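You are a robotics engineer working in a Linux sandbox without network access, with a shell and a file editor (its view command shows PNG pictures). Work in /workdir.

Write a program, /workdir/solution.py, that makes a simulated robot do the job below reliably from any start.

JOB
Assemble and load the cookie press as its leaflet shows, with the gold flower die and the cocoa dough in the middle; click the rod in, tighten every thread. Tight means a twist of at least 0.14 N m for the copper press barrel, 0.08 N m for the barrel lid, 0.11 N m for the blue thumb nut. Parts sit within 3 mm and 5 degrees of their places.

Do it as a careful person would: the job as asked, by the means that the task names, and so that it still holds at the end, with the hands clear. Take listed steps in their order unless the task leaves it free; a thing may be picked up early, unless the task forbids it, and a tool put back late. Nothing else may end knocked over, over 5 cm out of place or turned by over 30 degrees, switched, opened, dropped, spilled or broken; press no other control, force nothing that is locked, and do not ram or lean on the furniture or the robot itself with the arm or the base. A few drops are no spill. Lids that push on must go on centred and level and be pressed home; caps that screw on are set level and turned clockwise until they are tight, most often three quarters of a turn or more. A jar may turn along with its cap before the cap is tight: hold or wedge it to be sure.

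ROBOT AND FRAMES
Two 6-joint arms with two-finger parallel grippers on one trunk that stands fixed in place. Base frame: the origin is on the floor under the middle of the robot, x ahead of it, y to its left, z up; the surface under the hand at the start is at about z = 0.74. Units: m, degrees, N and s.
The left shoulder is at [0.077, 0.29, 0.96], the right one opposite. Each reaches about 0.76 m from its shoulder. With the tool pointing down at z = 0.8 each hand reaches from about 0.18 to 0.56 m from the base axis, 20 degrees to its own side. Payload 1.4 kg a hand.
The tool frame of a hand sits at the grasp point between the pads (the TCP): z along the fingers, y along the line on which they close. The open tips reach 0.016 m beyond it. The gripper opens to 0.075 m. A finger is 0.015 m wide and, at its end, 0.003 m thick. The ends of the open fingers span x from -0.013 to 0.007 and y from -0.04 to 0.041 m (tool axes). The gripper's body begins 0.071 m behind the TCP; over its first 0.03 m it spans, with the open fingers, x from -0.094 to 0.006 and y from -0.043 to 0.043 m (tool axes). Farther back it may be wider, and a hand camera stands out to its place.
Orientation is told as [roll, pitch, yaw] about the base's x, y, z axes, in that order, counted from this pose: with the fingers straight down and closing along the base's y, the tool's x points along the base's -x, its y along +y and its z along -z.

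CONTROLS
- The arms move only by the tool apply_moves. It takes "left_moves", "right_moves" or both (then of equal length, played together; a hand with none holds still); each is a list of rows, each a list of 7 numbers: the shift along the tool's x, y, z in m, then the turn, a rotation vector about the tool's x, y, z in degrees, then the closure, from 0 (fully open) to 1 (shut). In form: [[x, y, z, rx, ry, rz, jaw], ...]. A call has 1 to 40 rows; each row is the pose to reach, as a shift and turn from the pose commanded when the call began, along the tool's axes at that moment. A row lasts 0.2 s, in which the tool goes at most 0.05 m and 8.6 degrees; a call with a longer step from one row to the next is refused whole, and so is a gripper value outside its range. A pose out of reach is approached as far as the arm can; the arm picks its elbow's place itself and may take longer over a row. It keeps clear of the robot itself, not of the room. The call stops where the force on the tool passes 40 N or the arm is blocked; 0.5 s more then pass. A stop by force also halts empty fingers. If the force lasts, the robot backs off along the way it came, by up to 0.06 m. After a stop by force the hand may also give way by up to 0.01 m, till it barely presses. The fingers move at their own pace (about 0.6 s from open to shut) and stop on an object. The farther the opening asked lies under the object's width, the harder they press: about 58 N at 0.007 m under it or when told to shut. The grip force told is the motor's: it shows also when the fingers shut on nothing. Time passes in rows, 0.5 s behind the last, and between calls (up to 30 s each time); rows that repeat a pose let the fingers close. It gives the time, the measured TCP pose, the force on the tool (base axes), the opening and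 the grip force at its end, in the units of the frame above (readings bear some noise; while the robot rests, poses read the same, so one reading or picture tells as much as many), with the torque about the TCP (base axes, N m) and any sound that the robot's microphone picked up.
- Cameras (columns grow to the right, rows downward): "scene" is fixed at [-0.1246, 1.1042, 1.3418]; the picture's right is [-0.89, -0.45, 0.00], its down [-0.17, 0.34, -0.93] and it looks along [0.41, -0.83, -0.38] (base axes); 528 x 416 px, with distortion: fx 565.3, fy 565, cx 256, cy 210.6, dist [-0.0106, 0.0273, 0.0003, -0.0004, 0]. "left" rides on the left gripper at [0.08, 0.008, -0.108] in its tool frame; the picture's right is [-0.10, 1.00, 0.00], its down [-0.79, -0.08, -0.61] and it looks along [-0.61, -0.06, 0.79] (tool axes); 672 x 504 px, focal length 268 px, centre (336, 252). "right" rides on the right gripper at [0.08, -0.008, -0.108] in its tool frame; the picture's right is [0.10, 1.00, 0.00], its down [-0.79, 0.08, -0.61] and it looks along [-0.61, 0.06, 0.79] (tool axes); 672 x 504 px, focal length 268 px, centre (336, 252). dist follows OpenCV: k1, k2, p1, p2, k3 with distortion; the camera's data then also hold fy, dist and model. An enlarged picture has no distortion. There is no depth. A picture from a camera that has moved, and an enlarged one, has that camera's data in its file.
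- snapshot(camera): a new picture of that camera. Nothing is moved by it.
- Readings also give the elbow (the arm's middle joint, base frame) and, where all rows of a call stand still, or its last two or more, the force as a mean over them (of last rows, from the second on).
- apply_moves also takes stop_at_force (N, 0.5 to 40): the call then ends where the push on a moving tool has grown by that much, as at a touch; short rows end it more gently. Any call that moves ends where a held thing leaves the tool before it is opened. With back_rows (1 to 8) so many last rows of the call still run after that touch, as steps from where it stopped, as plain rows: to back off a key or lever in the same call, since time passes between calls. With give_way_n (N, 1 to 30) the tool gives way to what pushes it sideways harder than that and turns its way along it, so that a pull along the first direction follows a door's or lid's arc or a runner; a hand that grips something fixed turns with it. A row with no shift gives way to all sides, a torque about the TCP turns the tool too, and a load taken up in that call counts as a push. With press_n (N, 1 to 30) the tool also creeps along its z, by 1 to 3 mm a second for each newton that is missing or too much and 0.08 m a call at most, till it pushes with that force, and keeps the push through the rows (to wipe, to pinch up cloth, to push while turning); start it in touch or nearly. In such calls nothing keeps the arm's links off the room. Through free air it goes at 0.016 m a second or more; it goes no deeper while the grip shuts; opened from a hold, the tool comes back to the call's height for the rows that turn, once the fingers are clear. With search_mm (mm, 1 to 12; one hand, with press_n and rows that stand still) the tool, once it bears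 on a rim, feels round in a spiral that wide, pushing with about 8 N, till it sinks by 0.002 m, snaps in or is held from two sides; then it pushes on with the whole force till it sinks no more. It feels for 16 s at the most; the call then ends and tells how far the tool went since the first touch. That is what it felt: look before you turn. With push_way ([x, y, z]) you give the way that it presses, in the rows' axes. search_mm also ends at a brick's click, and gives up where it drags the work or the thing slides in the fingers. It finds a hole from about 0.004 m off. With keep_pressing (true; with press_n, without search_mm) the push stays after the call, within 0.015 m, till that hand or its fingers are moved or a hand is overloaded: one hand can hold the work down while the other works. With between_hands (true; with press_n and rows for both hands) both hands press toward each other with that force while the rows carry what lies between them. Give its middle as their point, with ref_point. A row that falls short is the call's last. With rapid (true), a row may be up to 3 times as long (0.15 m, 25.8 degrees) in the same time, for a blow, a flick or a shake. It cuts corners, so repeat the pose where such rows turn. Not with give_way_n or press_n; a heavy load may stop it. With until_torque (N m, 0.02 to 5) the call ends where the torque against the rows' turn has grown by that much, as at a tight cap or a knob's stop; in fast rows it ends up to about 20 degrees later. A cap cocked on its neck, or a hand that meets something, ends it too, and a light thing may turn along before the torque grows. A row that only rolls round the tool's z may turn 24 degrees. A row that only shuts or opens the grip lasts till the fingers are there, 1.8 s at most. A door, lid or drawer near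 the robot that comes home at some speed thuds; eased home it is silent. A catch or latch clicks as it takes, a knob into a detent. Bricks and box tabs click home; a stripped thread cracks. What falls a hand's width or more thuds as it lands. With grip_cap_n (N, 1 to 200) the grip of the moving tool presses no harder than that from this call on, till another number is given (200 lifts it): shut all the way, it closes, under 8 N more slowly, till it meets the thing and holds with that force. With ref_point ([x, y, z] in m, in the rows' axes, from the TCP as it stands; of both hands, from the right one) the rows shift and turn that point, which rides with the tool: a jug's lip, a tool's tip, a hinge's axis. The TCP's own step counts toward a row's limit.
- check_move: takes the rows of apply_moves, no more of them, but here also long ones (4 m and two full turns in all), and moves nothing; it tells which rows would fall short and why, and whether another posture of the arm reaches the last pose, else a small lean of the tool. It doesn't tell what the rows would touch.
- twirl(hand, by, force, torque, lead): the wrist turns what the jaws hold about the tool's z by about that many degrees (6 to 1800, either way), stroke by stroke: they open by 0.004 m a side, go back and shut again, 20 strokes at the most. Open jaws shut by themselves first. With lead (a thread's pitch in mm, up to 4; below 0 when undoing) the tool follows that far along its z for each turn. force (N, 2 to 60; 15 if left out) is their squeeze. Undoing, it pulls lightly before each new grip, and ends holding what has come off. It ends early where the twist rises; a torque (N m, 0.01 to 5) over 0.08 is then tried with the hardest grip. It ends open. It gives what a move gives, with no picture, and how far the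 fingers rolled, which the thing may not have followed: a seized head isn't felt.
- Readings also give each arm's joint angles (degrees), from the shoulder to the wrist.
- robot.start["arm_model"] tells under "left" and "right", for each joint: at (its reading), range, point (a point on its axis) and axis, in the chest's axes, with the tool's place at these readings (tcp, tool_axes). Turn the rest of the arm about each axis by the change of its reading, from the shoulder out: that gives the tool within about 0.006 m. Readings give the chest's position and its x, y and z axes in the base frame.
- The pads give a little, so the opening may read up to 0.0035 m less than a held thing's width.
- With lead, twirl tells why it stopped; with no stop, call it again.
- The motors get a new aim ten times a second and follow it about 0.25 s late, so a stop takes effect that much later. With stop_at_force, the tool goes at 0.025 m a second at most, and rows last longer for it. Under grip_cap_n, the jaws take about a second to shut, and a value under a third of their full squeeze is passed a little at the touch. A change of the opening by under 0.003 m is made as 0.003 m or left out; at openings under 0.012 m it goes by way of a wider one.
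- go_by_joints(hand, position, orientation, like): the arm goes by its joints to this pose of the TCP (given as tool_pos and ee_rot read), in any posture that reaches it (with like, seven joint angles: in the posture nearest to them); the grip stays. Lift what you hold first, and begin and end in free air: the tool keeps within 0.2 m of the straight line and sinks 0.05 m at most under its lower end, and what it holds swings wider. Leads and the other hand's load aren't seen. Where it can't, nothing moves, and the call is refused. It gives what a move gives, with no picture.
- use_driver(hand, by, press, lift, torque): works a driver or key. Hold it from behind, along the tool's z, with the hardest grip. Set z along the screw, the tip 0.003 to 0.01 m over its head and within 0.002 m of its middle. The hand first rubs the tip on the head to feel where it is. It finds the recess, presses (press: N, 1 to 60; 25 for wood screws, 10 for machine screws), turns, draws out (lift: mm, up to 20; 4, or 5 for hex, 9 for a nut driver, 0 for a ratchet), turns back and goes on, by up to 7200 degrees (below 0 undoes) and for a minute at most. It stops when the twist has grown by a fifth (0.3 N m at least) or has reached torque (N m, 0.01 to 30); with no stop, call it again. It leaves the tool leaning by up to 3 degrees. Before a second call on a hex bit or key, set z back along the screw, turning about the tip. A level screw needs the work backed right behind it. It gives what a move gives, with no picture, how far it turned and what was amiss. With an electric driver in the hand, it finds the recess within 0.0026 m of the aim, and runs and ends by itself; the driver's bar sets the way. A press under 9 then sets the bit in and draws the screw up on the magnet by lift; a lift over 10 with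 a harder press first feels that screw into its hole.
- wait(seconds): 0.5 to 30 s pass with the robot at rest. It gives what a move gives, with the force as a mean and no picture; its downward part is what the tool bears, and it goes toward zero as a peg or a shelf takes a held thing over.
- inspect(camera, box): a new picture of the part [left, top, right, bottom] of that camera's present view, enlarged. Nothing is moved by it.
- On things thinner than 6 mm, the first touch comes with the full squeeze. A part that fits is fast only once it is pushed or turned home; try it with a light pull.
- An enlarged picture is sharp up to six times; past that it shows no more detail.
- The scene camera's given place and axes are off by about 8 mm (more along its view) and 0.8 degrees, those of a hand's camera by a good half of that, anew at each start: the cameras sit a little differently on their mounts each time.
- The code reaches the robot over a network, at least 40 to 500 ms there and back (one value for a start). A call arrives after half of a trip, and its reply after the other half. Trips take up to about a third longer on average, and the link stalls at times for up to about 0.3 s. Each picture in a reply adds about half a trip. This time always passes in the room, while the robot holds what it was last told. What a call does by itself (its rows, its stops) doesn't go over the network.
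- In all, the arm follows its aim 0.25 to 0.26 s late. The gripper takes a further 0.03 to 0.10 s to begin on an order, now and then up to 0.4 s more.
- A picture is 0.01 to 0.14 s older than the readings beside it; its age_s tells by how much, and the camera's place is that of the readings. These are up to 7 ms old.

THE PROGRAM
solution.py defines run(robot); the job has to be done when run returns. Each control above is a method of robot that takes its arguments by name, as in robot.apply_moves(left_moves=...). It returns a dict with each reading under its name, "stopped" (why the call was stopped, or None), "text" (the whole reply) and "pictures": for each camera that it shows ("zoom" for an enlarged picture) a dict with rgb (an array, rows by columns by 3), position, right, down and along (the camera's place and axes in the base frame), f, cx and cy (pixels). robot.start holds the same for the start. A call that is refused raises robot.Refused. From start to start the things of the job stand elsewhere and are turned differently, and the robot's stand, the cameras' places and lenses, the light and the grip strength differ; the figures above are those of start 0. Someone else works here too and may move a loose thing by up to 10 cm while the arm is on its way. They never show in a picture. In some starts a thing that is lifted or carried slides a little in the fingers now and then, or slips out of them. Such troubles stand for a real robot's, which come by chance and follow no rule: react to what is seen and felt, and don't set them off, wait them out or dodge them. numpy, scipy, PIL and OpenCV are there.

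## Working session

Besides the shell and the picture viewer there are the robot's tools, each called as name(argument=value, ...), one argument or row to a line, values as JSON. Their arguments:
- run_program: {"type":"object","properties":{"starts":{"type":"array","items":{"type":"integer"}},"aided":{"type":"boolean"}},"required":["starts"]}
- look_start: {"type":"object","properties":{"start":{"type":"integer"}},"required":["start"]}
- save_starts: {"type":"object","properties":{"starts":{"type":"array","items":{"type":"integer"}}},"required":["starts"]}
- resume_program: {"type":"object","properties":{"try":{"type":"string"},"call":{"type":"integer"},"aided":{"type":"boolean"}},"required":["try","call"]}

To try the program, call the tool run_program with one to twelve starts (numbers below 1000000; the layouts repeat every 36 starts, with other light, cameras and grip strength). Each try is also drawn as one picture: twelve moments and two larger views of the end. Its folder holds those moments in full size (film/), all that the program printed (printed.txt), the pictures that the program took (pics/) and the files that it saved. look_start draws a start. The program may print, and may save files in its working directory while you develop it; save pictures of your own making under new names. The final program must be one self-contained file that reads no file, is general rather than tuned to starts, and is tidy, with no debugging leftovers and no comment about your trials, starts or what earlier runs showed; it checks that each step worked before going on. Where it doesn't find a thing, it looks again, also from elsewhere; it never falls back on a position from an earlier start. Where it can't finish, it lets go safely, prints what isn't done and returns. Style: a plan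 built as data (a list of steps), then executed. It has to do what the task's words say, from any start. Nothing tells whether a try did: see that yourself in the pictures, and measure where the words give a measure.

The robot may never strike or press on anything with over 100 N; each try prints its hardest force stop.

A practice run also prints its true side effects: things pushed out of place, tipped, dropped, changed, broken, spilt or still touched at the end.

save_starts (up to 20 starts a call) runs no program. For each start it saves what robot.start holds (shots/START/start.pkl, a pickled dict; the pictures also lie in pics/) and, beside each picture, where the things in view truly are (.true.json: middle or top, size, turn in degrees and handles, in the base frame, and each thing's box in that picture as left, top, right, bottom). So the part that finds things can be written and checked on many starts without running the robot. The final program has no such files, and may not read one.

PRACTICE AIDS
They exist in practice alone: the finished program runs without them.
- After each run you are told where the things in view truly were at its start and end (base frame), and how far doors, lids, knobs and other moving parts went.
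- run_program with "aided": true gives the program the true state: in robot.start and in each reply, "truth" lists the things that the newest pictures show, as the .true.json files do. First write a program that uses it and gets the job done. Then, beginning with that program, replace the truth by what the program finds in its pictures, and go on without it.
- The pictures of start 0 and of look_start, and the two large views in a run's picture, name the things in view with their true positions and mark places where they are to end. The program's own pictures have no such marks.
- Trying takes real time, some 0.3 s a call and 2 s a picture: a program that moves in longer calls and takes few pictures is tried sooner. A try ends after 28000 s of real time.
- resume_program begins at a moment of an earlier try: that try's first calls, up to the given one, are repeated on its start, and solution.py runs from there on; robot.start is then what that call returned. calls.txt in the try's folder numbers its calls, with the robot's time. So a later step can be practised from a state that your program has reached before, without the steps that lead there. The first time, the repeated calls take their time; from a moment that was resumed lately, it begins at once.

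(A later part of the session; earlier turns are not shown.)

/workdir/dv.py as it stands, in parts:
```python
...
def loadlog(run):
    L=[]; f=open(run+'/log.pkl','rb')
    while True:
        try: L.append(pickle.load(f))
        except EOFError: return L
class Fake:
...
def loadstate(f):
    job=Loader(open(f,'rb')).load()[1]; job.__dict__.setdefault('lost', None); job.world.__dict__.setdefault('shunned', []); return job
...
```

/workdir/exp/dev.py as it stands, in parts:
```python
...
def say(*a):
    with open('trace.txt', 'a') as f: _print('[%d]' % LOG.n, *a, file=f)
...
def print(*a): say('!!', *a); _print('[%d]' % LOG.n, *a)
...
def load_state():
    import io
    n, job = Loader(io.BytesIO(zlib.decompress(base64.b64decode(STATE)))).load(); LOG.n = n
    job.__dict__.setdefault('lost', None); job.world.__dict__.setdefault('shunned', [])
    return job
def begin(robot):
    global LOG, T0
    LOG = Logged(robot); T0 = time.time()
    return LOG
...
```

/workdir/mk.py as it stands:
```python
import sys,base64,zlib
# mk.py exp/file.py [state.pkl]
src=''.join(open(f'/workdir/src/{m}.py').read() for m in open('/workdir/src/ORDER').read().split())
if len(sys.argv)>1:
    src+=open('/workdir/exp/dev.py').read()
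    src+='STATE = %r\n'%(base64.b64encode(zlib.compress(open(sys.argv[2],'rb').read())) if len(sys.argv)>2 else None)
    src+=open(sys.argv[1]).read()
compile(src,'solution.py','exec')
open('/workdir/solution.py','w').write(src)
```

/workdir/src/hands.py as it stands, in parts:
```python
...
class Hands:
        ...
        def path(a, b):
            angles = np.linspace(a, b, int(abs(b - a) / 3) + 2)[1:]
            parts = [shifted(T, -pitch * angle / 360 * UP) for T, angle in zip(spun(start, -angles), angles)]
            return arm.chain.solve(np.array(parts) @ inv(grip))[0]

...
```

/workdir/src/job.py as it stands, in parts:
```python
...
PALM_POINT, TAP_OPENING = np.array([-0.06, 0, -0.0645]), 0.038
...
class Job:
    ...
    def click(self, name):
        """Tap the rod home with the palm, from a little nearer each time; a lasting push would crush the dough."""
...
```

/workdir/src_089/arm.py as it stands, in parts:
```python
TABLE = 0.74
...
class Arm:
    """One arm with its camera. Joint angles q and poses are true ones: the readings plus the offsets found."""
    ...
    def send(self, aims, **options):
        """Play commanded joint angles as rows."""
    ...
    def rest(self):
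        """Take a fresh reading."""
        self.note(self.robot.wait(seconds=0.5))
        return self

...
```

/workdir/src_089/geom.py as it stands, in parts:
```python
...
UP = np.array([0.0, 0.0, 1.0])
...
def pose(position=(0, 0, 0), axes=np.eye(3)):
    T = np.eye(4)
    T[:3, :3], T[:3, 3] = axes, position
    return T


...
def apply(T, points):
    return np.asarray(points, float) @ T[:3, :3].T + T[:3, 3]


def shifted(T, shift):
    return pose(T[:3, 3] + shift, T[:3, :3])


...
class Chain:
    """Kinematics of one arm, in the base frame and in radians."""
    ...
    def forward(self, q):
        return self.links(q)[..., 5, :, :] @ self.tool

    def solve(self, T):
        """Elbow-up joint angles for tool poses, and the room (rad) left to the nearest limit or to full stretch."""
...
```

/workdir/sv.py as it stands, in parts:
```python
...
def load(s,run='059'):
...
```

```bash
cd /workdir && cat > t94.py <<'EOF'
import re,sys
import numpy as np
from dv import *
import matplotlib; matplotlib.use('Agg')
EOF
python3 t94.py 2>&1 | tail -1; cat > t94.py <<'EOF'
import re,sys
import numpy as np
from dv import *
for run in sys.argv[1:]:
    run='runs/'+run
    T=open(run+'/trace.txt').read()
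    fl=[(int(m[1]),float(m[2])) for m in re.finditer(r'\[(\d+)\]\s+flick aim z (\S+)',T)]
    C={n:(kw,r) for n,name,kw,r in loadlog(run) if name=='apply_moves'}
    z0=C[fl[0][0]-1][1]['left_tool_pos'][2]*1000
    print(run,' '.join('%.0f'%(C[k][1]['left_tool_pos'][2]*1000-z0-(a-fl[0][1]-.5)) for k,a in fl))
    print('    dt',' '.join('%.0f'%(10*(C[k][1]['t']-C[k-1][1]['t'])) for k,a in fl))
print(C[fl[-1][0]][0]); print(C[fl[-1][0]][1]['text'][:700])
EOF
python3 t94.py 093_start86 089_start69 093_start81 093_start82 083_start59 093_start87 093_start85
```

```text
ModuleNotFoundError: No module named 'matplotlib'
runs/093_start86 -3 -6 -6 -3 -8 -7 -6 -6 -7 -7 -8 -5 -5 -6 -1 1 3 -2 -3 -4 -5 -3 -4 -4 -1 -0 1 -3 1 -5 -2
    dt 13 13 13 13 13 13 13 13 13 14 13 13 13 13 13 13 13 13 13 13 13 13 14 12 14 13 13 13 13 13 13
runs/089_start69 -4 -3 -3 -3 -6 -6 -2 -4 -3 -0 0 -0 -5 -3 1 0 -2 -6 -6 -4 -7 -5 -5 -6 -4 -3 -4 -6 -3 -5 -7
    dt 10 10 10 10 10 10 10 10 10 10 9 10 10 10 10 10 10 10 11 9 10 11 9 11 10 9 10 10 10 10 10
runs/093_start81 -4 -5 -8 -10 -8 -5 -4 -7 -10 -9 -2 -4 -5 -6 -10
    dt 11 11 11 11 11 11 11 12 11 11 11 11 13 11 11
runs/093_start82 -3 -2 0 -2 -3 -0 -4 -3 -4 -2 -2 -3 -2 -1 -1 -4 -5 -3 1 -6 -4 -7
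    dt 10 10 10 10 11 10 9 10 10 10 10 9 10 10 10 10 10 9 10 10 10 10
runs/083_start59 -6 -6 1 -8 -2 -5 -5 -2 -5 -2 -0 -3 -4 -5 -7 -6
    dt 11 11 10 11 10 11 11 11 10 11 10 11 11 11 10 11
runs/093_start87 -4 -6 -5 -7 -6 -6 -6 -5 -4 -6 -5 -4 -6 -6 -4 -3 -3 -3 -4 -5 -6 -5 -4 -6 -8
    dt 9 10 10 9 10 10 9 10 10 10 9 10 10 9 11 9 13 10 9 10 10 9 10 10 9
runs/093_start85 1 3 1 -4 -6 -4 -1 -1 -2 -3 -7 -4 -2 1 -0 0 -0 -1 -11 -7 -9
    dt 10 10 10 10 10 10 9 10 10 10 10 10 10 10 10 10 10 10 10 10 10
{'left_moves': [[0.008374877244274326, 0.0009739615959002967, 0.08960891605099264, 1.0542475008250081e-07, -4.508375142274724e-08, -7.413942918437438e-10, 0.49400798934753665], [9.45050610426379e-05, 1.0093500850960613e-05, 0.0004979969444744992, 1.0541716709050212e-07, -4.5080187299294116e-08, -7.413646019447478e-10, 0.49400798934753665]], 'rapid': True}
t: 733.6
left_tool_pos: [0.2832, 0.3421, 0.9414]
left_ee_rot: [-0.8, -4.2, -1.8]
left_ft_force: [-1.2, 1.2, -0.5]
left_torque: [0.01, -0.09, -0.05]
left_width: 0.0379
left_grasp_force: 0.1
left_joint angles: [-9.6, -3.4, 0.0, 116.2, 63.3, 88.4, -11.4]
left_elbow: [0.064, 0.3011, 1.224]
right_tool_pos: [0.2904, -0.4186, 0.9763]
right_ee_rot: [-0.8, -1.4, -22.1]
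right_ft_force: [-0.3, 0.0, 0.0]
right_torque: [0.04, 0.03, 0.01]
right_width: 0.075
right_grasp_force: 0.1
right_joint angles: [-26.1, 5.4, 0.0, 99.6, 73.6, 90.7, -4.0]
right_elbow: [0.1001, -0.32, 1.2229]
left joints allow a turn about the tool's z of: [110.0, -140.0]
chest position: [0.0001, 0.0001, 0.9601]
chest axes: [[1.0, 0.0, 0
```

```bash
cd /workdir && cat > exp/k1.py <<'EOF'
class Done(Exception): pass
def ready(robot):
    robot = begin(robot)
    job = load_state()
    def stop(self, *a): raise Done
    keep, Arm.flick = Arm.flick, stop
    try: job.click('rod')
    except Done: pass
    Arm.flick = keep
    return job, job.worker
def palm(arm, q=None):
    return (apply(arm.chain.forward(arm.q if q is None else q), PALM_POINT)[2] - TABLE - 0.215) * 1000
def taps(arm, depth, lowers, rests):
    top = arm.chain.forward(arm.aim)
    rows = []
    for lower in lowers:
        rows += [shifted(top, -(depth + lower) * UP)] + [shifted(top, -lower * UP)] * (1 + rests)
    arm.send(arm.chain.solve(np.array(rows[:len(rows) - rests]))[0], rapid=True)
EOF
cat exp/k1.py > exp/k2.py; cat >> exp/k2.py <<'EOF'
def run(robot):
    job, arm = ready(robot)
    arm.send(arm.chain.solve(np.array([shifted(arm.chain.forward(arm.aim), 0.01 * UP)]))[0])
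    rng = np.random.default_rng(1)
    for mode in ('same', 'same+wait', 'multi1', 'multi2'):
        out = []
        for k in range(14):
            time.sleep(rng.uniform(0, 0.1))
            taps(arm, 0.09, [0] * (1 if 'same' in mode else 3), 0 if 'same' in mode else int(mode[-1]))
            a = palm(arm)
            if 'wait' in mode:
                arm.rest(); out.append('%.1f/%.1f' % (a, palm(arm)))
            else: out.append('%.1f' % a)
        say(mode, *out)
    job.click('rod')
EOF
python3 mk.py exp/k2.py runs/093_start85/state_10.pkl
```

```text
(no output)
```

resume_program(
  try="093_start85",
  call=542,
)

```text
start 85: the program ran to its end; ended at 853 s after 103 calls; force stops 0; side effects: none; picture: runs/094_start85/film.png
truly, at the start (base frame, m): cookie press foot middle [0.417, 0.04, 0.756], turned -88.0 degrees; flower die middle [0.383, 0.265, 0.763], turned -60.0 degrees; honey dough round middle [0.347, -0.103, 0.759], turned -87.0 degrees; cocoa dough round middle [0.284, -0.071, 0.759], turned -87.0 degrees; honey dough round middle [0.287, -0.142, 0.759], turned -87.0 degrees; press piston middle [0.494, 0.088, 0.753], turned 89.0 degrees; press handle middle [0.549, -0.13, 0.746], turned -114.0 degrees; copper press barrel middle [0.574, 0.094, 0.765], turned -48.0 degrees; piston rod middle [0.54, -0.023, 0.795], turned -111.0 degrees; barrel lid middle [0.339, 0.128, 0.751], turned -177.0 degrees; blue thumb nut middle [0.296, 0.022, 0.748], turned -128.0 degrees; star die middle [0.314, 0.225, 0.763], turned -60.0 degrees; dough plate middle [0.306, -0.105, 0.746], turned -87.0 degrees; die holder middle [0.383, 0.265, 0.75], turned -60.0 degrees; ribbon die middle [0.452, 0.305, 0.763], turned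 -60.0 degrees; rod holder middle [0.54, -0.023, 0.756], turned -111.0 degrees
truly, at the end (base frame, m): cookie press foot middle [0.344, 0.335, 0.756], turned -109.0 degrees; flower die middle [0.344, 0.336, 0.76], turned -69.0 degrees; honey dough round middle [0.343, 0.336, 0.775], turned -23.0 degrees; cocoa dough round middle [0.343, 0.335, 0.804], turned -27.0 degrees; honey dough round middle [0.344, 0.335, 0.833], turned -32.0 degrees; press piston middle [0.343, 0.335, 0.861], turned 74.0 degrees; press handle middle [0.549, -0.13, 0.746], turned -114.0 degrees; copper press barrel middle [0.344, 0.335, 0.82], turned -68.0 degrees; piston rod middle [0.343, 0.335, 0.906], turned -61.0 degrees; barrel lid middle [0.339, 0.128, 0.751], turned -177.0 degrees; blue thumb nut middle [0.296, 0.022, 0.748], turned -128.0 degrees; star die middle [0.314, 0.225, 0.763], turned -60.0 degrees; die holder middle [0.383, 0.265, 0.75], turned -60.0 degrees; ribbon die middle [0.452, 0.305, 0.763], turned -60.0 degrees; sugar bee middle [0.495, 0.46, 0.764], turned 0.0 degrees; sugar flower middle [0.495, 0.505, 0.762], turned 0.0 degrees
```

```bash
cd /workdir && grep -v ' find \|flick aim' runs/094_start85/trace.txt | cut -c1-260; grep 'flick aim' runs/094_start85/trace.txt | tail -1; sed -n '549,566p' runs/094_start85/calls.txt | tr '\n' ';'
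```

```text
[562] same 82.8 80.5 75.0 74.4 76.4 79.5 79.3 78.7 77.2 73.4 76.5 79.3 82.2 81.1
[590] same+wait 81.2/81.5 80.0/80.0 80.2/80.5 69.2/69.1 73.4/74.8 72.3/72.6 73.3/73.2 74.6/74.7 74.2/74.4 76.7/76.9 76.3/76.4 79.5/80.3 75.0/75.2 76.8/76.8
[604] multi1 79.9 78.1 76.1 68.9 80.4 72.7 72.3 77.3 78.3 78.2 75.2 77.9 80.5 75.9
[618] multi2 82.8 80.3 79.6 74.8 79.2 80.4 74.1 79.8 76.3 81.3 74.7 79.1 73.2 76.3
[644]   HEARD heard: snap
[644]   flick aim z 60.7
549 714.4 s apply_moves;550 715.5 s apply_moves;551 716.5 s apply_moves;552 717.6 s apply_moves;553 718.6 s apply_moves;554 719.7 s apply_moves;555 720.8 s apply_moves;556 721.8 s apply_moves;557 722.9 s apply_moves;558 723.8 s apply_moves;559 724.9 s apply_moves;560 726.0 s apply_moves;561 727.0 s apply_moves;562 728.1 s apply_moves;563 729.1 s apply_moves;564 730.2 s wait;565 731.2 s apply_moves;566 732.3 s wait;
```

```bash
cd /workdir && python3 - <<'EOF'
from dv import *
S=[(n,d) for n,name,tag,d in loadlog('runs/094_start85') if name=='note' and tag=='send' and d['options'].get('rapid')]
d=S[0][1]; print('aims-aim0',np.degrees(d['aims']-d['aim0']).round(2))
E=np.degrees(np.array([d['q1']-d['aims'][-1] for n,d in S]))
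for e in E[:28]: print(e.round(2))
print('std',E.std(0).round(2)); X=E-E.mean(0)
print('lag1',[round(np.corrcoef(X[:27,j],X[1:28,j])[0,1],2) for j in range(6)])
print(np.corrcoef(X.T).round(2))
EOF
```

```text
aims-aim0 [[  0.02   4.22  17.04 -21.26   0.     0.02]
 [ -0.    -0.01   0.01  -0.    -0.    -0.  ]]
[ 0.05  1.02 -1.23  0.43 -0.03 -0.1 ]
[ 0.03  0.5  -0.24  0.14  0.01 -0.12]
[ 0.22  0.83  0.7  -1.03  0.05  0.16]
[-0.18  0.69  0.98 -1.25 -0.   -0.24]
[ 0.02 -0.27  1.41 -0.84  0.    0.06]
[-0.25 -0.09  0.54 -0.13 -0.03 -0.31]
[ 0.22  0.88 -0.32 -0.17  0.04  0.36]
[-0.13  1.32 -0.61 -0.19 -0.06  0.01]
[-0.05  2.32 -1.19 -0.72  0.01 -0.  ]
[ 0.1   2.14 -0.18 -1.45 -0.06  0.05]
[ 0.12  1.84 -0.58 -0.85  0.01 -0.04]
[-0.6   1.27 -0.68 -0.36 -0.07 -0.65]
[-0.92 -0.13 -0.05  0.49  0.03 -0.87]
[ 0.04  0.79 -0.64  0.06 -0.01  0.19]
[ 0.74 -0.03  0.09  0.24 -0.04  0.78]
[-0.03  0.86 -0.47  0.01  0.02  0.02]
[ 0.58 -0.11  0.39  0.02 -0.05  0.73]
[ 0.22  0.26  2.51 -2.16 -0.03  0.26]
[-1.    0.77  1.11 -1.25 -0.01 -0.96]
[-0.79  0.78  1.36 -1.92  0.02 -0.74]
[-0.89  0.03  1.82 -1.41 -0.04 -0.74]
[-0.65 -0.65  2.14 -1.17 -0.05 -0.6 ]
[-0.88  0.5   1.17 -1.24 -0.05 -0.83]
[-0.24 -0.74  1.73 -0.58  0.   -0.2 ]
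[-0.36  0.47  0.71 -0.68  0.03 -0.12]
[-1.15  0.55 -0.09  0.08 -0.05 -1.11]
[-0.86  0.54  0.94 -0.95 -0.03 -0.91]
[-0.57 -0.32  1.34 -0.9  -0.08 -0.52]
std [0.47 0.74 0.95 0.74 0.05 0.5 ]
lag1 [np.float64(0.5), np.float64(0.49), np.float64(0.65), np.float64(0.49), np.float64(-0.3), np.float64(0.44)]
[[ 1.    0.07 -0.08  0.04  0.11  0.97]
 [ 0.07  1.   -0.61 -0.14 -0.1  -0.01]
 [-0.08 -0.61  1.   -0.68  0.07 -0.01]
 [ 0.04 -0.14 -0.68  1.   -0.05  0.01]
 [ 0.11 -0.1   0.07 -0.05  1.    0.23]
 [ 0.97 -0.01 -0.01  0.01  0.23  1.  ]]
```

```bash
cd /workdir; python3 - <<'EOF'
from dv import *
import glob
# joint-1 error left after each call, against how far the aim went in that call
rows=[]
for run in sorted(glob.glob('runs/093_start8[1-4]')):
    job=loadstate(run+'/state_01.pkl')
    prev={}
    for n,name,tag,d in loadlog(run):
        if name=='note' and tag=='send':
            a=getattr(job.world,d['side'])
            T=a.told.forward(np.vstack([d['aim0'],d['aims']]))
            st=np.linalg.norm(np.diff(T[:,:3,3],axis=0),axis=1)
            e=(d['q1']-d['aims'][-1])
            # drift of the position = joint 1 error that joint 6 makes up for
            p=prev.get(d['side'])
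            r=np.linalg.norm(T[-1,:2,3]-a.base[:2])
            if p is not None and not d['adrift'] and d['held'] is None or p is not None and d['options'].get('rapid') and not d['adrift']:
                rows.append((st.sum(),st[-1],st.max(),len(st),e[0]*r,p,bool(d['options'].get('rapid')),(d['aims'][-1]-(np.vstack([d['aim0'],d['aims']])[-2]))[0]))
            prev[d['side']]=e[0]*r
R=np.array(rows,float)
for rap in (0,1):
  for lo,hi in ((-1,1e-4),(1e-4,.003),(.003,.01),(.01,.03),(.03,.1),(.1,.25),(.25,3)):
    s=R[(R[:,0]>lo)&(R[:,0]<=hi)&(R[:,6]==rap)]
    if len(s)>8: print(rap,lo,hi,len(s),'rows %.0f last step %.1f err sd %.2f mm, change sd %.2f, corr %.2f'%(np.median(s[:,3]),1e3*np.median(s[:,1]),1e3*s[:,4].std(),1e3*(s[:,4]-s[:,5]).std(),np.corrcoef(s[:,4],s[:,5])[0,1]))
EOF
```

```text
0 -1 0.0001 311 rows 2 last step 0.0 err sd 0.79 mm, change sd 0.40, corr 0.88
0 0.0001 0.003 254 rows 1 last step 1.8 err sd 0.98 mm, change sd 0.91, corr 0.65
0 0.003 0.01 317 rows 1 last step 4.4 err sd 1.12 mm, change sd 1.21, corr 0.62
0 0.01 0.03 248 rows 5 last step 3.2 err sd 1.39 mm, change sd 1.26, corr 0.59
0 0.03 0.1 161 rows 7 last step 1.7 err sd 1.53 mm, change sd 1.68, corr 0.32
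0 0.1 0.25 99 rows 14 last step 3.6 err sd 1.81 mm, change sd 2.80, corr -0.26
0 0.25 3 79 rows 22 last step 2.4 err sd 1.71 mm, change sd 2.64, corr -0.29
1 0.0001 0.003 57 rows 1 last step 1.3 err sd 0.88 mm, change sd 0.60, corr 0.81
1 0.003 0.01 135 rows 5 last step 0.6 err sd 1.14 mm, change sd 1.01, corr 0.55
1 0.01 0.03 104 rows 8 last step 2.5 err sd 1.38 mm, change sd 1.14, corr 0.59
1 0.1 0.25 79 rows 2 last step 89.5 err sd 1.36 mm, change sd 1.05, corr 0.70
```

```bash
cd /workdir && cat > t95.py <<'EOF'
import glob,re,pickle
import numpy as np
from dv import *
D={}
for f in sorted(glob.glob('runs/0[789]*_start*/trace.txt')):
    run=f.rsplit('/',1)[0]
    if int(run[5:8])<78 or int(run[5:8]) in (82,84,85,86,87,88,94): continue
    T=open(f).read()
    fl=[(int(m[1]),float(m[2])) for m in re.finditer(r'\[(\d+)\]\s+flick aim z (\S+)',T)]
    if not fl or not os.path.exists(run+'/log.pkl'): continue
    L=loadlog(run)
    S={n:d for n,name,tag,d in L if name=='note' and tag=='send'}
    txt=[r['text'] for n,name,kw,r in L if name=='apply_moves' and n==fl[-1][0]][0]
    a=Arm(Fake.__new__(Fake),'left') if False else None
    st=L[0][3]; ch=Chain(st['arm_model']['left'],pose(st['chest position'],np.array(st['chest axes']).T))
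    E=np.array([(apply(ch.forward(S[n]['q1']),PALM_POINT)-apply(ch.forward(S[n]['aims'][-1]),PALM_POINT))*1000 for n,_ in fl])
    D[run[5:]]=dict(E=E,aim=np.array([z for _,z in fl]),crash='crash' in txt,Q=np.array([S[n]['q1']-S[n]['aims'][-1] for n,_ in fl]))
pickle.dump(D,open('t95.pkl','wb'))
EOF
python3 t95.py; python3 - <<'EOF'
import pickle,numpy as np
np.set_printoptions(precision=2,suppress=True)
D=pickle.load(open('/workdir/t95.pkl','rb'))
sd=np.array([d['E'][:-1].std(0) for d in D.values()]);print('sd per run: mean',sd.mean(0),'min',sd.min(0),'max',sd.max(0))
X=[d['E']-d['E'][:-1].mean(0) for d in D.values() if len(d['E'])>12]
print('lag',[[round(np.sum([x[:-1-k,j]@x[k:-1,j] for x in X])/np.sum([x[:-1,j]@x[:-1,j] for x in X]),2) for k in (1,2,3)] for j in range(3)])
print('z offset at snap tap, and 1,2,3 before',np.array([x[-4:,2][::-1] for x in X]).mean(0),'sd',np.array([x[-4:,2][::-1] for x in X]).std(0))
print('mean z offset vs snap aim corr',np.corrcoef([d['E'][:-1,2].mean() for d in D.values()],[d['aim'][-1] for d in D.values()])[0,1], np.std([d['E'][:-1,2].mean() for d in D.values()]),np.std([d['aim'][-1] for d in D.values()]))
for k,d in D.items():
    if d['crash']: print(k,'sd',d['E'][:-1].std(0),'last 3',(d['E']-d['E'][:-1].mean(0))[-3:].round(1).tolist())
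EOF
```

```text
sd per run: mean [2.06 1.58 2.14] min [0.55 0.42 0.78] max [3.62 3.65 3.8 ]
lag [[np.float64(0.37), np.float64(0.11), np.float64(-0.05)], [np.float64(0.55), np.float64(0.28), np.float64(0.11)], [np.float64(0.31), np.float64(0.08), np.float64(-0.01)]]
z offset at snap tap, and 1,2,3 before [-1.98 -1.46  0.16  0.5 ] sd [2.26 2.06 2.33 1.88]
mean z offset vs snap aim corr -0.3354943338601878 1.2157179729891912 2.622167732420169
083_start59 sd [2.01 0.81 2.54] last 3 [[-0.0, 0.9, -0.5], [-0.2, 0.1, -3.1], [-4.5, -0.5, -2.2]]
093_start85 sd [3.41 1.85 3.36] last 3 [[-4.3, -2.1, -8.4], [-2.7, 3.3, -5.3], [-1.3, 2.6, -6.7]]
093_start87 sd [1.18 0.59 1.06] last 3 [[-0.3, 0.4, 0.6], [0.5, 1.0, -0.6], [-0.3, -0.1, -3.2]]
```

```bash
cd /workdir && wc -l src/*.py && grep -n "def " src/job.py src/arm.py
```

```text
   306 src/arm.py
   290 src/edges.py
   164 src/eyes.py
   168 src/geom.py
   251 src/hands.py
   455 src/job.py
    94 src/parts.py
   202 src/planner.py
    38 src/shapes.py
   101 src/sight.py
   234 src/world.py
  2303 total
src/job.py:33:    def __init__(self, robot):
src/job.py:38:    def do(self, action, name):
src/job.py:52:    def loose(self, name):
src/job.py:57:    def survey(self, _):
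src/job.py:72:    def carrier(self, thing):
src/job.py:75:    def put_aside(self, thing, move):
src/job.py:81:    def stand(self, name):
src/job.py:98:    def entries(self, thing):
src/job.py:107:    def fetch(self, thing):
src/job.py:118:    def line_up(self, arm, thing):
src/job.py:150:    def read_square(self, arm, rod):
src/job.py:159:    def insert(self, name):
src/job.py:191:    def entered(self, arm):
src/job.py:207:    def prod(self, die):
src/job.py:221:    def caught(self, arm):
src/job.py:238:    def rest_height(self, thing):
src/job.py:241:    def peer(self, aside, turn):
src/job.py:252:    def in_place(self, thing, arm=None):
src/job.py:272:    def click(self, name):
src/job.py:296:    def inspect(self, name):
src/job.py:303:    def hold_rod(self):
src/job.py:320:    def release_rod(self):
src/job.py:327:    def screw(self, name):
src/job.py:369:    def level(self, arm, thing):
src/job.py:375:    def leave(self, _):
src/job.py:379:    def recover(self, trouble):
src/job.py:406:    def release_unseen(self, arm):
src/job.py:416:    def put_back(self, arm):
src/job.py:423:    def find_again(self, thing):
src/job.py:436:    def give_up(self):
src/job.py:446:def run(robot):
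src/arm.py:29:    def __init__(self, thing, where):
src/arm.py:37:    def __init__(self, robot, side):
src/arm.py:55:    def note(self, reply):
src/arm.py:64:    def q(self):
src/arm.py:68:    def tool(self):
src/arm.py:71:    def hand_solids(self):
src/arm.py:75:    def balls(self, q, width=None):
src/arm.py:90:    def send(self, aims, **options):
src/arm.py:106:    def lose_aim(self):
src/arm.py:110:    def regain_aim(self):
src/arm.py:116:    def follow(self, path, speed, steady=False, learn=True, push=0.0, **options):
src/arm.py:142:    def learn(self, surprise, moved, noise):
src/arm.py:151:    def line(self, goal, start=None):
src/arm.py:161:    def slide(self, goal, within=None, point=(0, 0, 0), speed=0.008, rise=0.45):
src/arm.py:164:        def miss(q):
src/arm.py:178:    def nudge(self, miss):
src/arm.py:189:    def bearing(self, q, point, force):
src/arm.py:194:    def flick(self, depth, lower):
src/arm.py:199:    def expect_free(self):
src/arm.py:203:    def rest(self):
src/arm.py:208:    def relax(self):
src/arm.py:214:    def spans(self, width, within):
src/arm.py:218:    def open_on_the_way(self, opening):
src/arm.py:221:    def set_jaw(self, opening, force=None):
src/arm.py:228:    def step_jaw(self, opening):
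src/arm.py:232:    def gauge(self, opening):
src/arm.py:241:    def pinch(self, width):
src/arm.py:254:    def picture(self, points=None):
src/arm.py:270:    def adopt(self, data):
src/arm.py:278:    def place(self, picture):
src/arm.py:281:    def corrected(self, errors):
src/arm.py:289:    def find_mount(self, picture):
src/arm.py:304:def camera_pose(data):
```

```bash
cd /workdir && cat src/arm.py
```

```text
TABLE = 0.74
FINGER = np.array([(6.5, 0, 15.7), (-4.6, 0, 15.8), (-16.9, 0, 2.2), (-34.6, 0, -24.9), (6.45, 2.5, 15.25), (7.6, 6.6, -13.2),
                   (9.3, 20, -49.7), (6.1, 1.7, 15.8), (7, 0, -50), (-50, 0, -50), (-4.6, 2.5, 15.3), (-45, 18, -50)])
PALM = Block([(x, y, z) for x in (-94, 9) for y in (-50, 50) for z in (-62, -125)])
FINGER_BALLS = np.array([(5, 1.5, 14.5, 1.5), (-3, 1.5, 14.5, 1.5), (4.5, 2, 7, 2.5), (-9, 2, 7, 2), (4, 2.5, -2, 3),
                         (-17, 2, -2, 2.5), (4, 3.5, -15, 4), (-12, 3.5, -15, 4), (-27, 3, -15, 4), (1, 7, -32, 7),
                         (-22, 7, -32, 7), (-44, 5, -32, 6), (-3, 11, -52, 11), (-35, 11, -52, 11), (-62, 8, -48, 9),
                         (-92, 8, -58, 9)]) / 1000
HAND_BALLS = np.array([(x, y, -86, 15) for x in (-9, -44, -79) for y in (-28, 0, 28)]
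                      + [(-44, 0, -122, 32), (-44, 0, -160, 34), (15, 0, -118, 14), (50, 0, -122, 14),
                         (88, 0, -121, 24)]) / 1000
FRICTION = np.radians([0.2, 0.8, 0.5, 0.2, 0.22, 0.22])
SCATTER = np.radians([0.06, 0.17, 0.3, 0.13, 0.05, 0.1])
SLACK = np.radians([0.12, 0, 0, 0, 0.2, 0.4])
STIFFNESS = np.array([80, 80, 80, 10, 10, 10])
FULL_GRIP = 200
ROW = 0.048, 8.4


class Trouble(Exception):
    """A step did not go as it should."""


class Lost(Trouble):
    """A thing is not where it should be."""

    def __init__(self, thing, where):
        super().__init__(f"the {thing.name} is not {where}")
        self.thing = thing


class Arm:
    """One arm with its camera. Joint angles q and poses are true ones: the readings plus the offsets found."""

    def __init__(self, robot, side):
        start = robot.start
        self.robot, self.side = robot, side
        self.sign = 1 if side == "left" else -1
        self.chain = self.told = Chain(start["arm_model"][side], pose(start["chest position"], np.array(start["chest axes"]).T))
        self.base = self.chain.points[0] * [1, 1, 0]
        self.offsets, self.errors, self.heard = np.zeros(6), np.zeros(14), ""
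        self.note(start)
        along, right = unit([-0.6095, -0.06 * self.sign, 0.7905]), unit([-0.098 * self.sign, 0.9952, 0])
        self.told_mount = camera_pose({"position": [0.0798, 0.008 * self.sign, -0.1077], "right": right,
                                       "down": np.cross(along, right), "along": along})
        self.mount = self.seen_mount = self.told_mount
        self.aim, self.adrift = self.reading, False
        self.friction, self.sag, self.way = FRICTION.copy(), np.zeros(6), np.zeros(6)
        self.doubt = np.array([np.diag([0.004, 0.25 * friction]) ** 2 for friction in FRICTION])
        self.jaw, self.held, self.strained, self.anchored = 0.0, None, False, False
        self.fingers = [Block(FINGER * [1, s, 1]) for s in (-1, 1)]

    def note(self, reply):
        told = {key[len(self.side) + 1:]: value for key, value in reply.items() if key.startswith(self.side + "_")}
        self.reading = self.told.solve(pose(told["tool_pos"], hand_axes(*told["ee_rot"][::-1])))[0]
        self.width, self.squeeze = told["width"], told["grasp_force"]
        self.force, self.torque = np.array(told.get("mean force", told["ft_force"])), np.array(told["torque"])
        self.stopped = reply["stopped"] or ("out of reach" if self.side + " hand out of reach" in reply["text"] else None)
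        self.heard += " ".join(line for line in reply["text"].splitlines() if "heard" in line)

    @property
    def q(self):
        return self.reading + self.offsets

    @property
    def tool(self):
        return self.chain.forward(self.q)

    def hand_solids(self):
        tool = self.tool
        return [(finger, tool @ pose([0, s * self.width / 2, 0])) for finger, s in zip(self.fingers, (-1, 1))] + [(PALM, tool)]

    def balls(self, q, width=None):
        """Centres [..., n, 3] and radii of balls that cover the hand, wrist and arm."""
        links = self.chain.links(q)
        tool = links[..., 5, :, :] @ self.chain.tool
        half = np.array([0, (max(self.width, 0.0751 * (1 - self.jaw)) if width is None else width) / 2, 0, 0])
        hand = np.vstack([FINGER_BALLS + half, (FINGER_BALLS + half) * [1, -1, 1, 1], HAND_BALLS])
        centres = [np.einsum("...ij,nj->...ni", tool[..., :3, :3], hand[:, :3]) + tool[..., None, :3, 3]]
        p = self.chain.points
        on_links = [(1, p[1:2] + np.outer([0.5, 0.75, 1], p[2] - p[1])), (2, p[2:3] + np.outer([0.25, 0.5, 0.75, 1], p[3] - p[2])),
                    (3, np.array([p[4] + 0.02 * unit(p[4] - self.chain.wrist)]))]
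        for link, points in on_links:
            T = links[..., link, :, :]
            centres.append(np.einsum("...ij,nj->...ni", T[..., :3, :3], points) + T[..., None, :3, 3])
        return np.concatenate(centres, -2), np.r_[hand[:, 3], np.full(8, 0.042)]

    def send(self, aims, **options):
        """Play commanded joint angles as rows."""
        aims = np.clip(aims, self.told.low, self.told.high)
        for _ in range(3):
            tools = self.chain.forward(np.vstack([self.aim, aims]))
            counts = [int(max(np.divide(gap(a, b), ROW)) / (3 if options.get("rapid") else 1)) + 1 for a, b in zip(tools, tools[1:])]
            aims = np.vstack([np.linspace(a, b, n + 1)[1:] for a, b, n in zip(np.vstack([self.aim, aims]), aims, counts)])
        for part in np.split(aims, range(40, len(aims), 40)):
            steps = inv(self.chain.forward(self.aim)) @ self.chain.forward(part)
            rows = np.c_[steps[:, :3, 3], np.degrees(rotvec(steps[:, :3, :3])), np.full(len(part), self.jaw)]
            self.note(self.robot.apply_moves(**{self.side + "_moves": rows.tolist()}, **options))
            self.aim = part[-1]
            if self.stopped or "press_n" in options or "give_way_n" in options:
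                self.lose_aim()
                break

    def lose_aim(self):
        self.aim, self.adrift, self.way = self.reading + self.sag, True, np.zeros(6)
        self.doubt[:, 0, 0] += 1e-4

    def regain_aim(self):
        if self.adrift:
            T = self.told.forward(self.reading)
            self.note(self.robot.go_by_joints(hand=self.side, position=T[:3, 3].tolist(), orientation=rpy(T[:3, :3]).tolist()))
            self.aim, self.adrift, self.sag, self.way = self.told.solve(T)[0], False, np.zeros(6), np.zeros(6)

    def follow(self, path, speed, steady=False, learn=True, push=0.0, **options):
        """Move along joint angles at a speed in m a row, leading each joint by its friction and by a downward push in N."""
        path = np.vstack([self.q, path])
        tools = self.chain.forward(path)
        shift = np.linalg.norm(np.diff(tools[:, :3, 3], axis=0), axis=1)
        turn = np.linalg.norm(rotvec(np.swapaxes(tools[:-1, :3, :3], 1, 2) @ tools[1:, :3, :3]), axis=1)
        turn = np.maximum(turn, np.abs(np.diff(path, axis=0)).max(1))
        rows = np.r_[0, np.cumsum(np.maximum(shift / speed, turn / min(0.4 if options.get("rapid") else 0.14 if steady else 0.1, 5 * speed)) + 1e-9)]
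        count = int(rows[-1] * (1 if steady else 1.5)) + (1 if steady else 2)
        share = np.arange(count + 1) / count
        share = share if steady else share ** 2 * (3 - 2 * share)
        goals = np.stack([np.interp(share * rows[-1], rows, joint) for joint in path.T], 1)
        aims, mark, way = [], goals[0], np.zeros(6)
        for goal in goals[1:]:
            moves = np.abs(goal - mark) > 5e-4
            way, mark = np.where(moves, np.sign(goal - mark), way), np.where(moves, goal, mark)
            aims.append(goal - self.offsets + self.sag + self.friction * way + (self.bearing(goal, (0, 0, 0), push) if push else 0))
        before, self.way, self.strained = self.reading, way, True
        self.send(np.array(aims), **options)
        self.doubt[:, 0, 0] += 1e-4 * shift.sum() + 1e-7
        if learn and not (self.stopped or options or push):
            surprise = np.clip(self.aim - self.reading - self.sag - self.friction * way, -0.02, 0.02)
            stuck = np.abs(self.reading - before) < 5e-4
            surprise = np.where(stuck, np.abs(goals[-1] - goals[0]).clip(0, 0.003) * way, surprise)
            self.learn(surprise, np.abs(mark - goals[0]) > 5e-4, 0.002 + 0.06 * speed)

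    def learn(self, surprise, moved, noise):
        """A Kalman step for each joint's sag and friction, from how far it ended off its expected place."""
        effect = np.stack([moved, self.way * moved], 1)
        spread = np.einsum("jab,jb->ja", self.doubt, effect)
        gain = spread / (np.sum(spread * effect, 1) + noise ** 2)[:, None]
        self.doubt -= gain[:, :, None] * spread[:, None]
        self.sag = np.clip(self.sag + gain[:, 0] * surprise, -0.04, 0.04)
        self.friction = np.clip(self.friction + gain[:, 1] * surprise, 0.3 * FRICTION, 2.5 * FRICTION)

    def line(self, goal, start=None):
        """Joint angles along the straight way to a pose."""
        start = self.tool if start is None else start
        shift, turn = gap(start, goal)
        count = int(max(shift / 0.004, turn / 2)) + 1
        path, room = self.chain.solve(np.array([between(start, goal, (k + 1) / count) for k in range(count)]))
        if room[-1] < -0.02:
            raise Trouble(f"the {self.side} arm cannot reach there")
        return path

    def slide(self, goal, within=None, point=(0, 0, 0), speed=0.008, rise=0.45):
        """Go straight to a pose; with within, correct until a point of the tool is that near, its height counting by rise."""

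        def miss(q):
            tool = self.chain.forward(q)
            return np.r_[(apply(goal, point) - apply(tool, point)) * [1, 1, rise], 0.04 * rotvec(goal[:3, :3] @ tool[:3, :3].T)]

        if gap(self.tool, goal)[0] > 0.004 or gap(self.tool, goal)[1] > 1.5:
            self.follow(self.line(goal), speed)
            self.expect_free()
        for attempt in range(8 if within else 0):
            if np.linalg.norm(miss(self.q)) < within * (1 + attempt / 6):
                break
            if attempt > 1 and np.linalg.norm(miss(self.q)) > 0.012:
                raise Trouble(f"the {self.side} hand does not get to its place")
            self.nudge(miss)

    def nudge(self, miss):
        """Correct a small miss, a function of the joint angles, with the joints that do it with the least scatter."""
        now = miss(self.q)
        J = np.array([(now - miss(self.q + 1e-4 * joint)) / 1e-4 for joint in np.eye(6)]).T
        choices = []
        for used in np.array(list(np.ndindex((2,) * 6))[1:]):
            step = np.linalg.lstsq(J * used, now, rcond=1e-6)[0] * used
            choices.append((np.sum((J @ step - now) ** 2) + np.sum((J * SCATTER * used) ** 2), step))
        self.follow([self.q + min(choices, key=lambda choice: choice[0])[1]], 0.01, steady=True)
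        self.expect_free()

    def bearing(self, q, point, force):
        """How far each joint has to be aimed beyond its place for a point of the tool to push down with a force."""
        heights = apply(np.eye(4), [apply(T, point) for T in self.chain.forward(np.vstack([q, q + 1e-4 * np.eye(6)]))])[:, 2]
        return -force * (heights[1:] - heights[0]) / 1e-4 / STIFFNESS

    def flick(self, depth, lower):
        """Aim that far down and at once back, to a little lower than before; the hand follows a little over half of the way."""
        top = self.chain.forward(self.aim)
        self.send(self.chain.solve(np.array([shifted(top, -depth * UP), shifted(top, -lower * UP)]))[0], rapid=True)

    def expect_free(self):
        if self.stopped:
            raise Trouble(f"the {self.side} arm was stopped: {self.stopped}")

    def rest(self):
        """Take a fresh reading."""
        self.note(self.robot.wait(seconds=0.5))
        return self

    def relax(self):
        """Aim each joint at where it is, so that it rests in the middle of its friction."""
        if self.strained:
            self.way, self.strained = np.zeros(6), False
            self.send(np.array([self.reading + self.sag]))

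    def spans(self, width, within):
        """Whether the opening is that of fingers whose pads press on something so wide."""
        return abs(self.width + 0.0015 - width) < within

    def open_on_the_way(self, opening):
        self.jaw = float(np.clip(1 - opening / 0.0751, 0, 1))

    def set_jaw(self, opening, force=None):
        """Open to a width, or shut (opening 0) with a force."""
        self.relax()
        self.jaw = float(np.clip(1 - opening / 0.0751, 0, 1))
        self.doubt[:, 0, 0] += 1e-5
        self.send(np.array([self.aim] * 2), **({} if force is None else {"grip_cap_n": force}))

    def step_jaw(self, opening):
        self.jaw = 1 - opening / 0.0751
        self.send(np.array([self.aim]))

    def gauge(self, opening):
        """Go to about that opening and tell it more finely than it reads.

        The jaws move by whole millimetres, so the way in which they round a half shows on which side of the reading they are."""
        self.set_jaw(opening + 0.0045, FULL_GRIP)
        asked = self.width - 0.0045
        self.step_jaw(asked)
        return asked + math.copysign(0.00039, self.width - asked)

    def pinch(self, width):
        """Hold something brittle with a few newtons: close to its width, and a millimetre farther if that is hardly felt.

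        The jaws squeeze hard if their step ends short of what was asked, so a little less than the step is asked."""
        aim = width + 0.0001
        for _ in range(2):
            opening = self.gauge(width + 0.005)
            aim = opening - math.floor((opening - aim + 0.001) * 1000) / 1000
            self.step_jaw(aim + 0.00027)
            if self.squeeze + self.rest().squeeze > 1.8:
                return
            aim -= 0.0005

    def picture(self, points=None):
        """A new picture, enlarged round the points if any are given; T is the camera's pose."""
        box = None
        if points is not None:
            seen = apply(inv(self.tool @ self.mount), points)
            pixels = 267.6 * seen[:, :2] / np.maximum(seen[:, 2:], 0.02) + [336, 252]
            low, high = np.clip(pixels.min(0), 0, [672, 504]), np.clip(pixels.max(0), 0, [672, 504])
            size = np.array([4, 3]) * int(np.clip(np.max((high - low) / [4, 3]) + 1, 28, 168))
            corner = np.clip((low + high - size) / 2, 0, [672, 504] - size).astype(int)
            box = [*corner.tolist(), *(corner + size).tolist()] if size[0] < 600 else None
        if box:
            data = self.robot.inspect(camera=self.side, box=box)["pictures"]["zoom"]
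        else:
            data = self.robot.snapshot(camera=self.side)["pictures"][self.side]
        return self.adopt(data)

    def adopt(self, data):
        self.reading = self.told.solve(camera_pose(data) @ inv(self.told_mount))[0]
        picture = Picture(data)
        picture.arm, picture.reading = self, self.reading
        self.place(picture)
        picture.hand = [(shape, inv(picture.T) @ T) for shape, T in self.hand_solids()]
        return picture

    def place(self, picture):
        picture.T, picture.maps = self.chain.forward(picture.reading + self.offsets) @ self.mount, {}

    def corrected(self, errors):
        """Joint offsets, kinematics and camera mount for errors of the joints (6), the stand (5) and the camera's aim (3)."""
        foot = pose(self.told.points[0])
        stand = foot @ pose(errors[6:9], rot([*errors[9:11], 0])) @ inv(foot)
        chain = self.told.moved(stand)
        chain.low, chain.high = chain.low + errors[:6], chain.high + errors[:6]
        return errors[:6], chain, pose(axes=rot(errors[11:])) @ self.seen_mount

    def find_mount(self, picture):
        """Place the camera on the hand by the edges of the open fingers."""
        body = []
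        for s in (-1, 1):
            v = FINGER * [1, s, 1] + [0, s * self.width * 500, 0]
            lines = [(0.9 * v[a] + 0.1 * v[b], 0.1 * v[a] + 0.9 * v[b]) for a, b in ((0, 1), (1, 2), (2, 3), (4, 5), (5, 6))]
            body.append((Lines(v, lines + [(v[7] - [0, 0.4, 0], v[7] + [0, 0.4, 0])]), np.eye(4)))
        guess = inv(self.told_mount)
        fit = locate(picture, body, guess, pose(axes=guess[:3, :3]), [0.005] * 3 + [0.008] * 3)
        if fit is None or fit.support < 0.5:
            return False
        self.mount = self.seen_mount = inv(fit.T)
        return True


def camera_pose(data):
    u, _, v = np.linalg.svd(np.array([data["right"], data["down"], data["along"]]).T)
    return pose(data["position"], u @ v)
```

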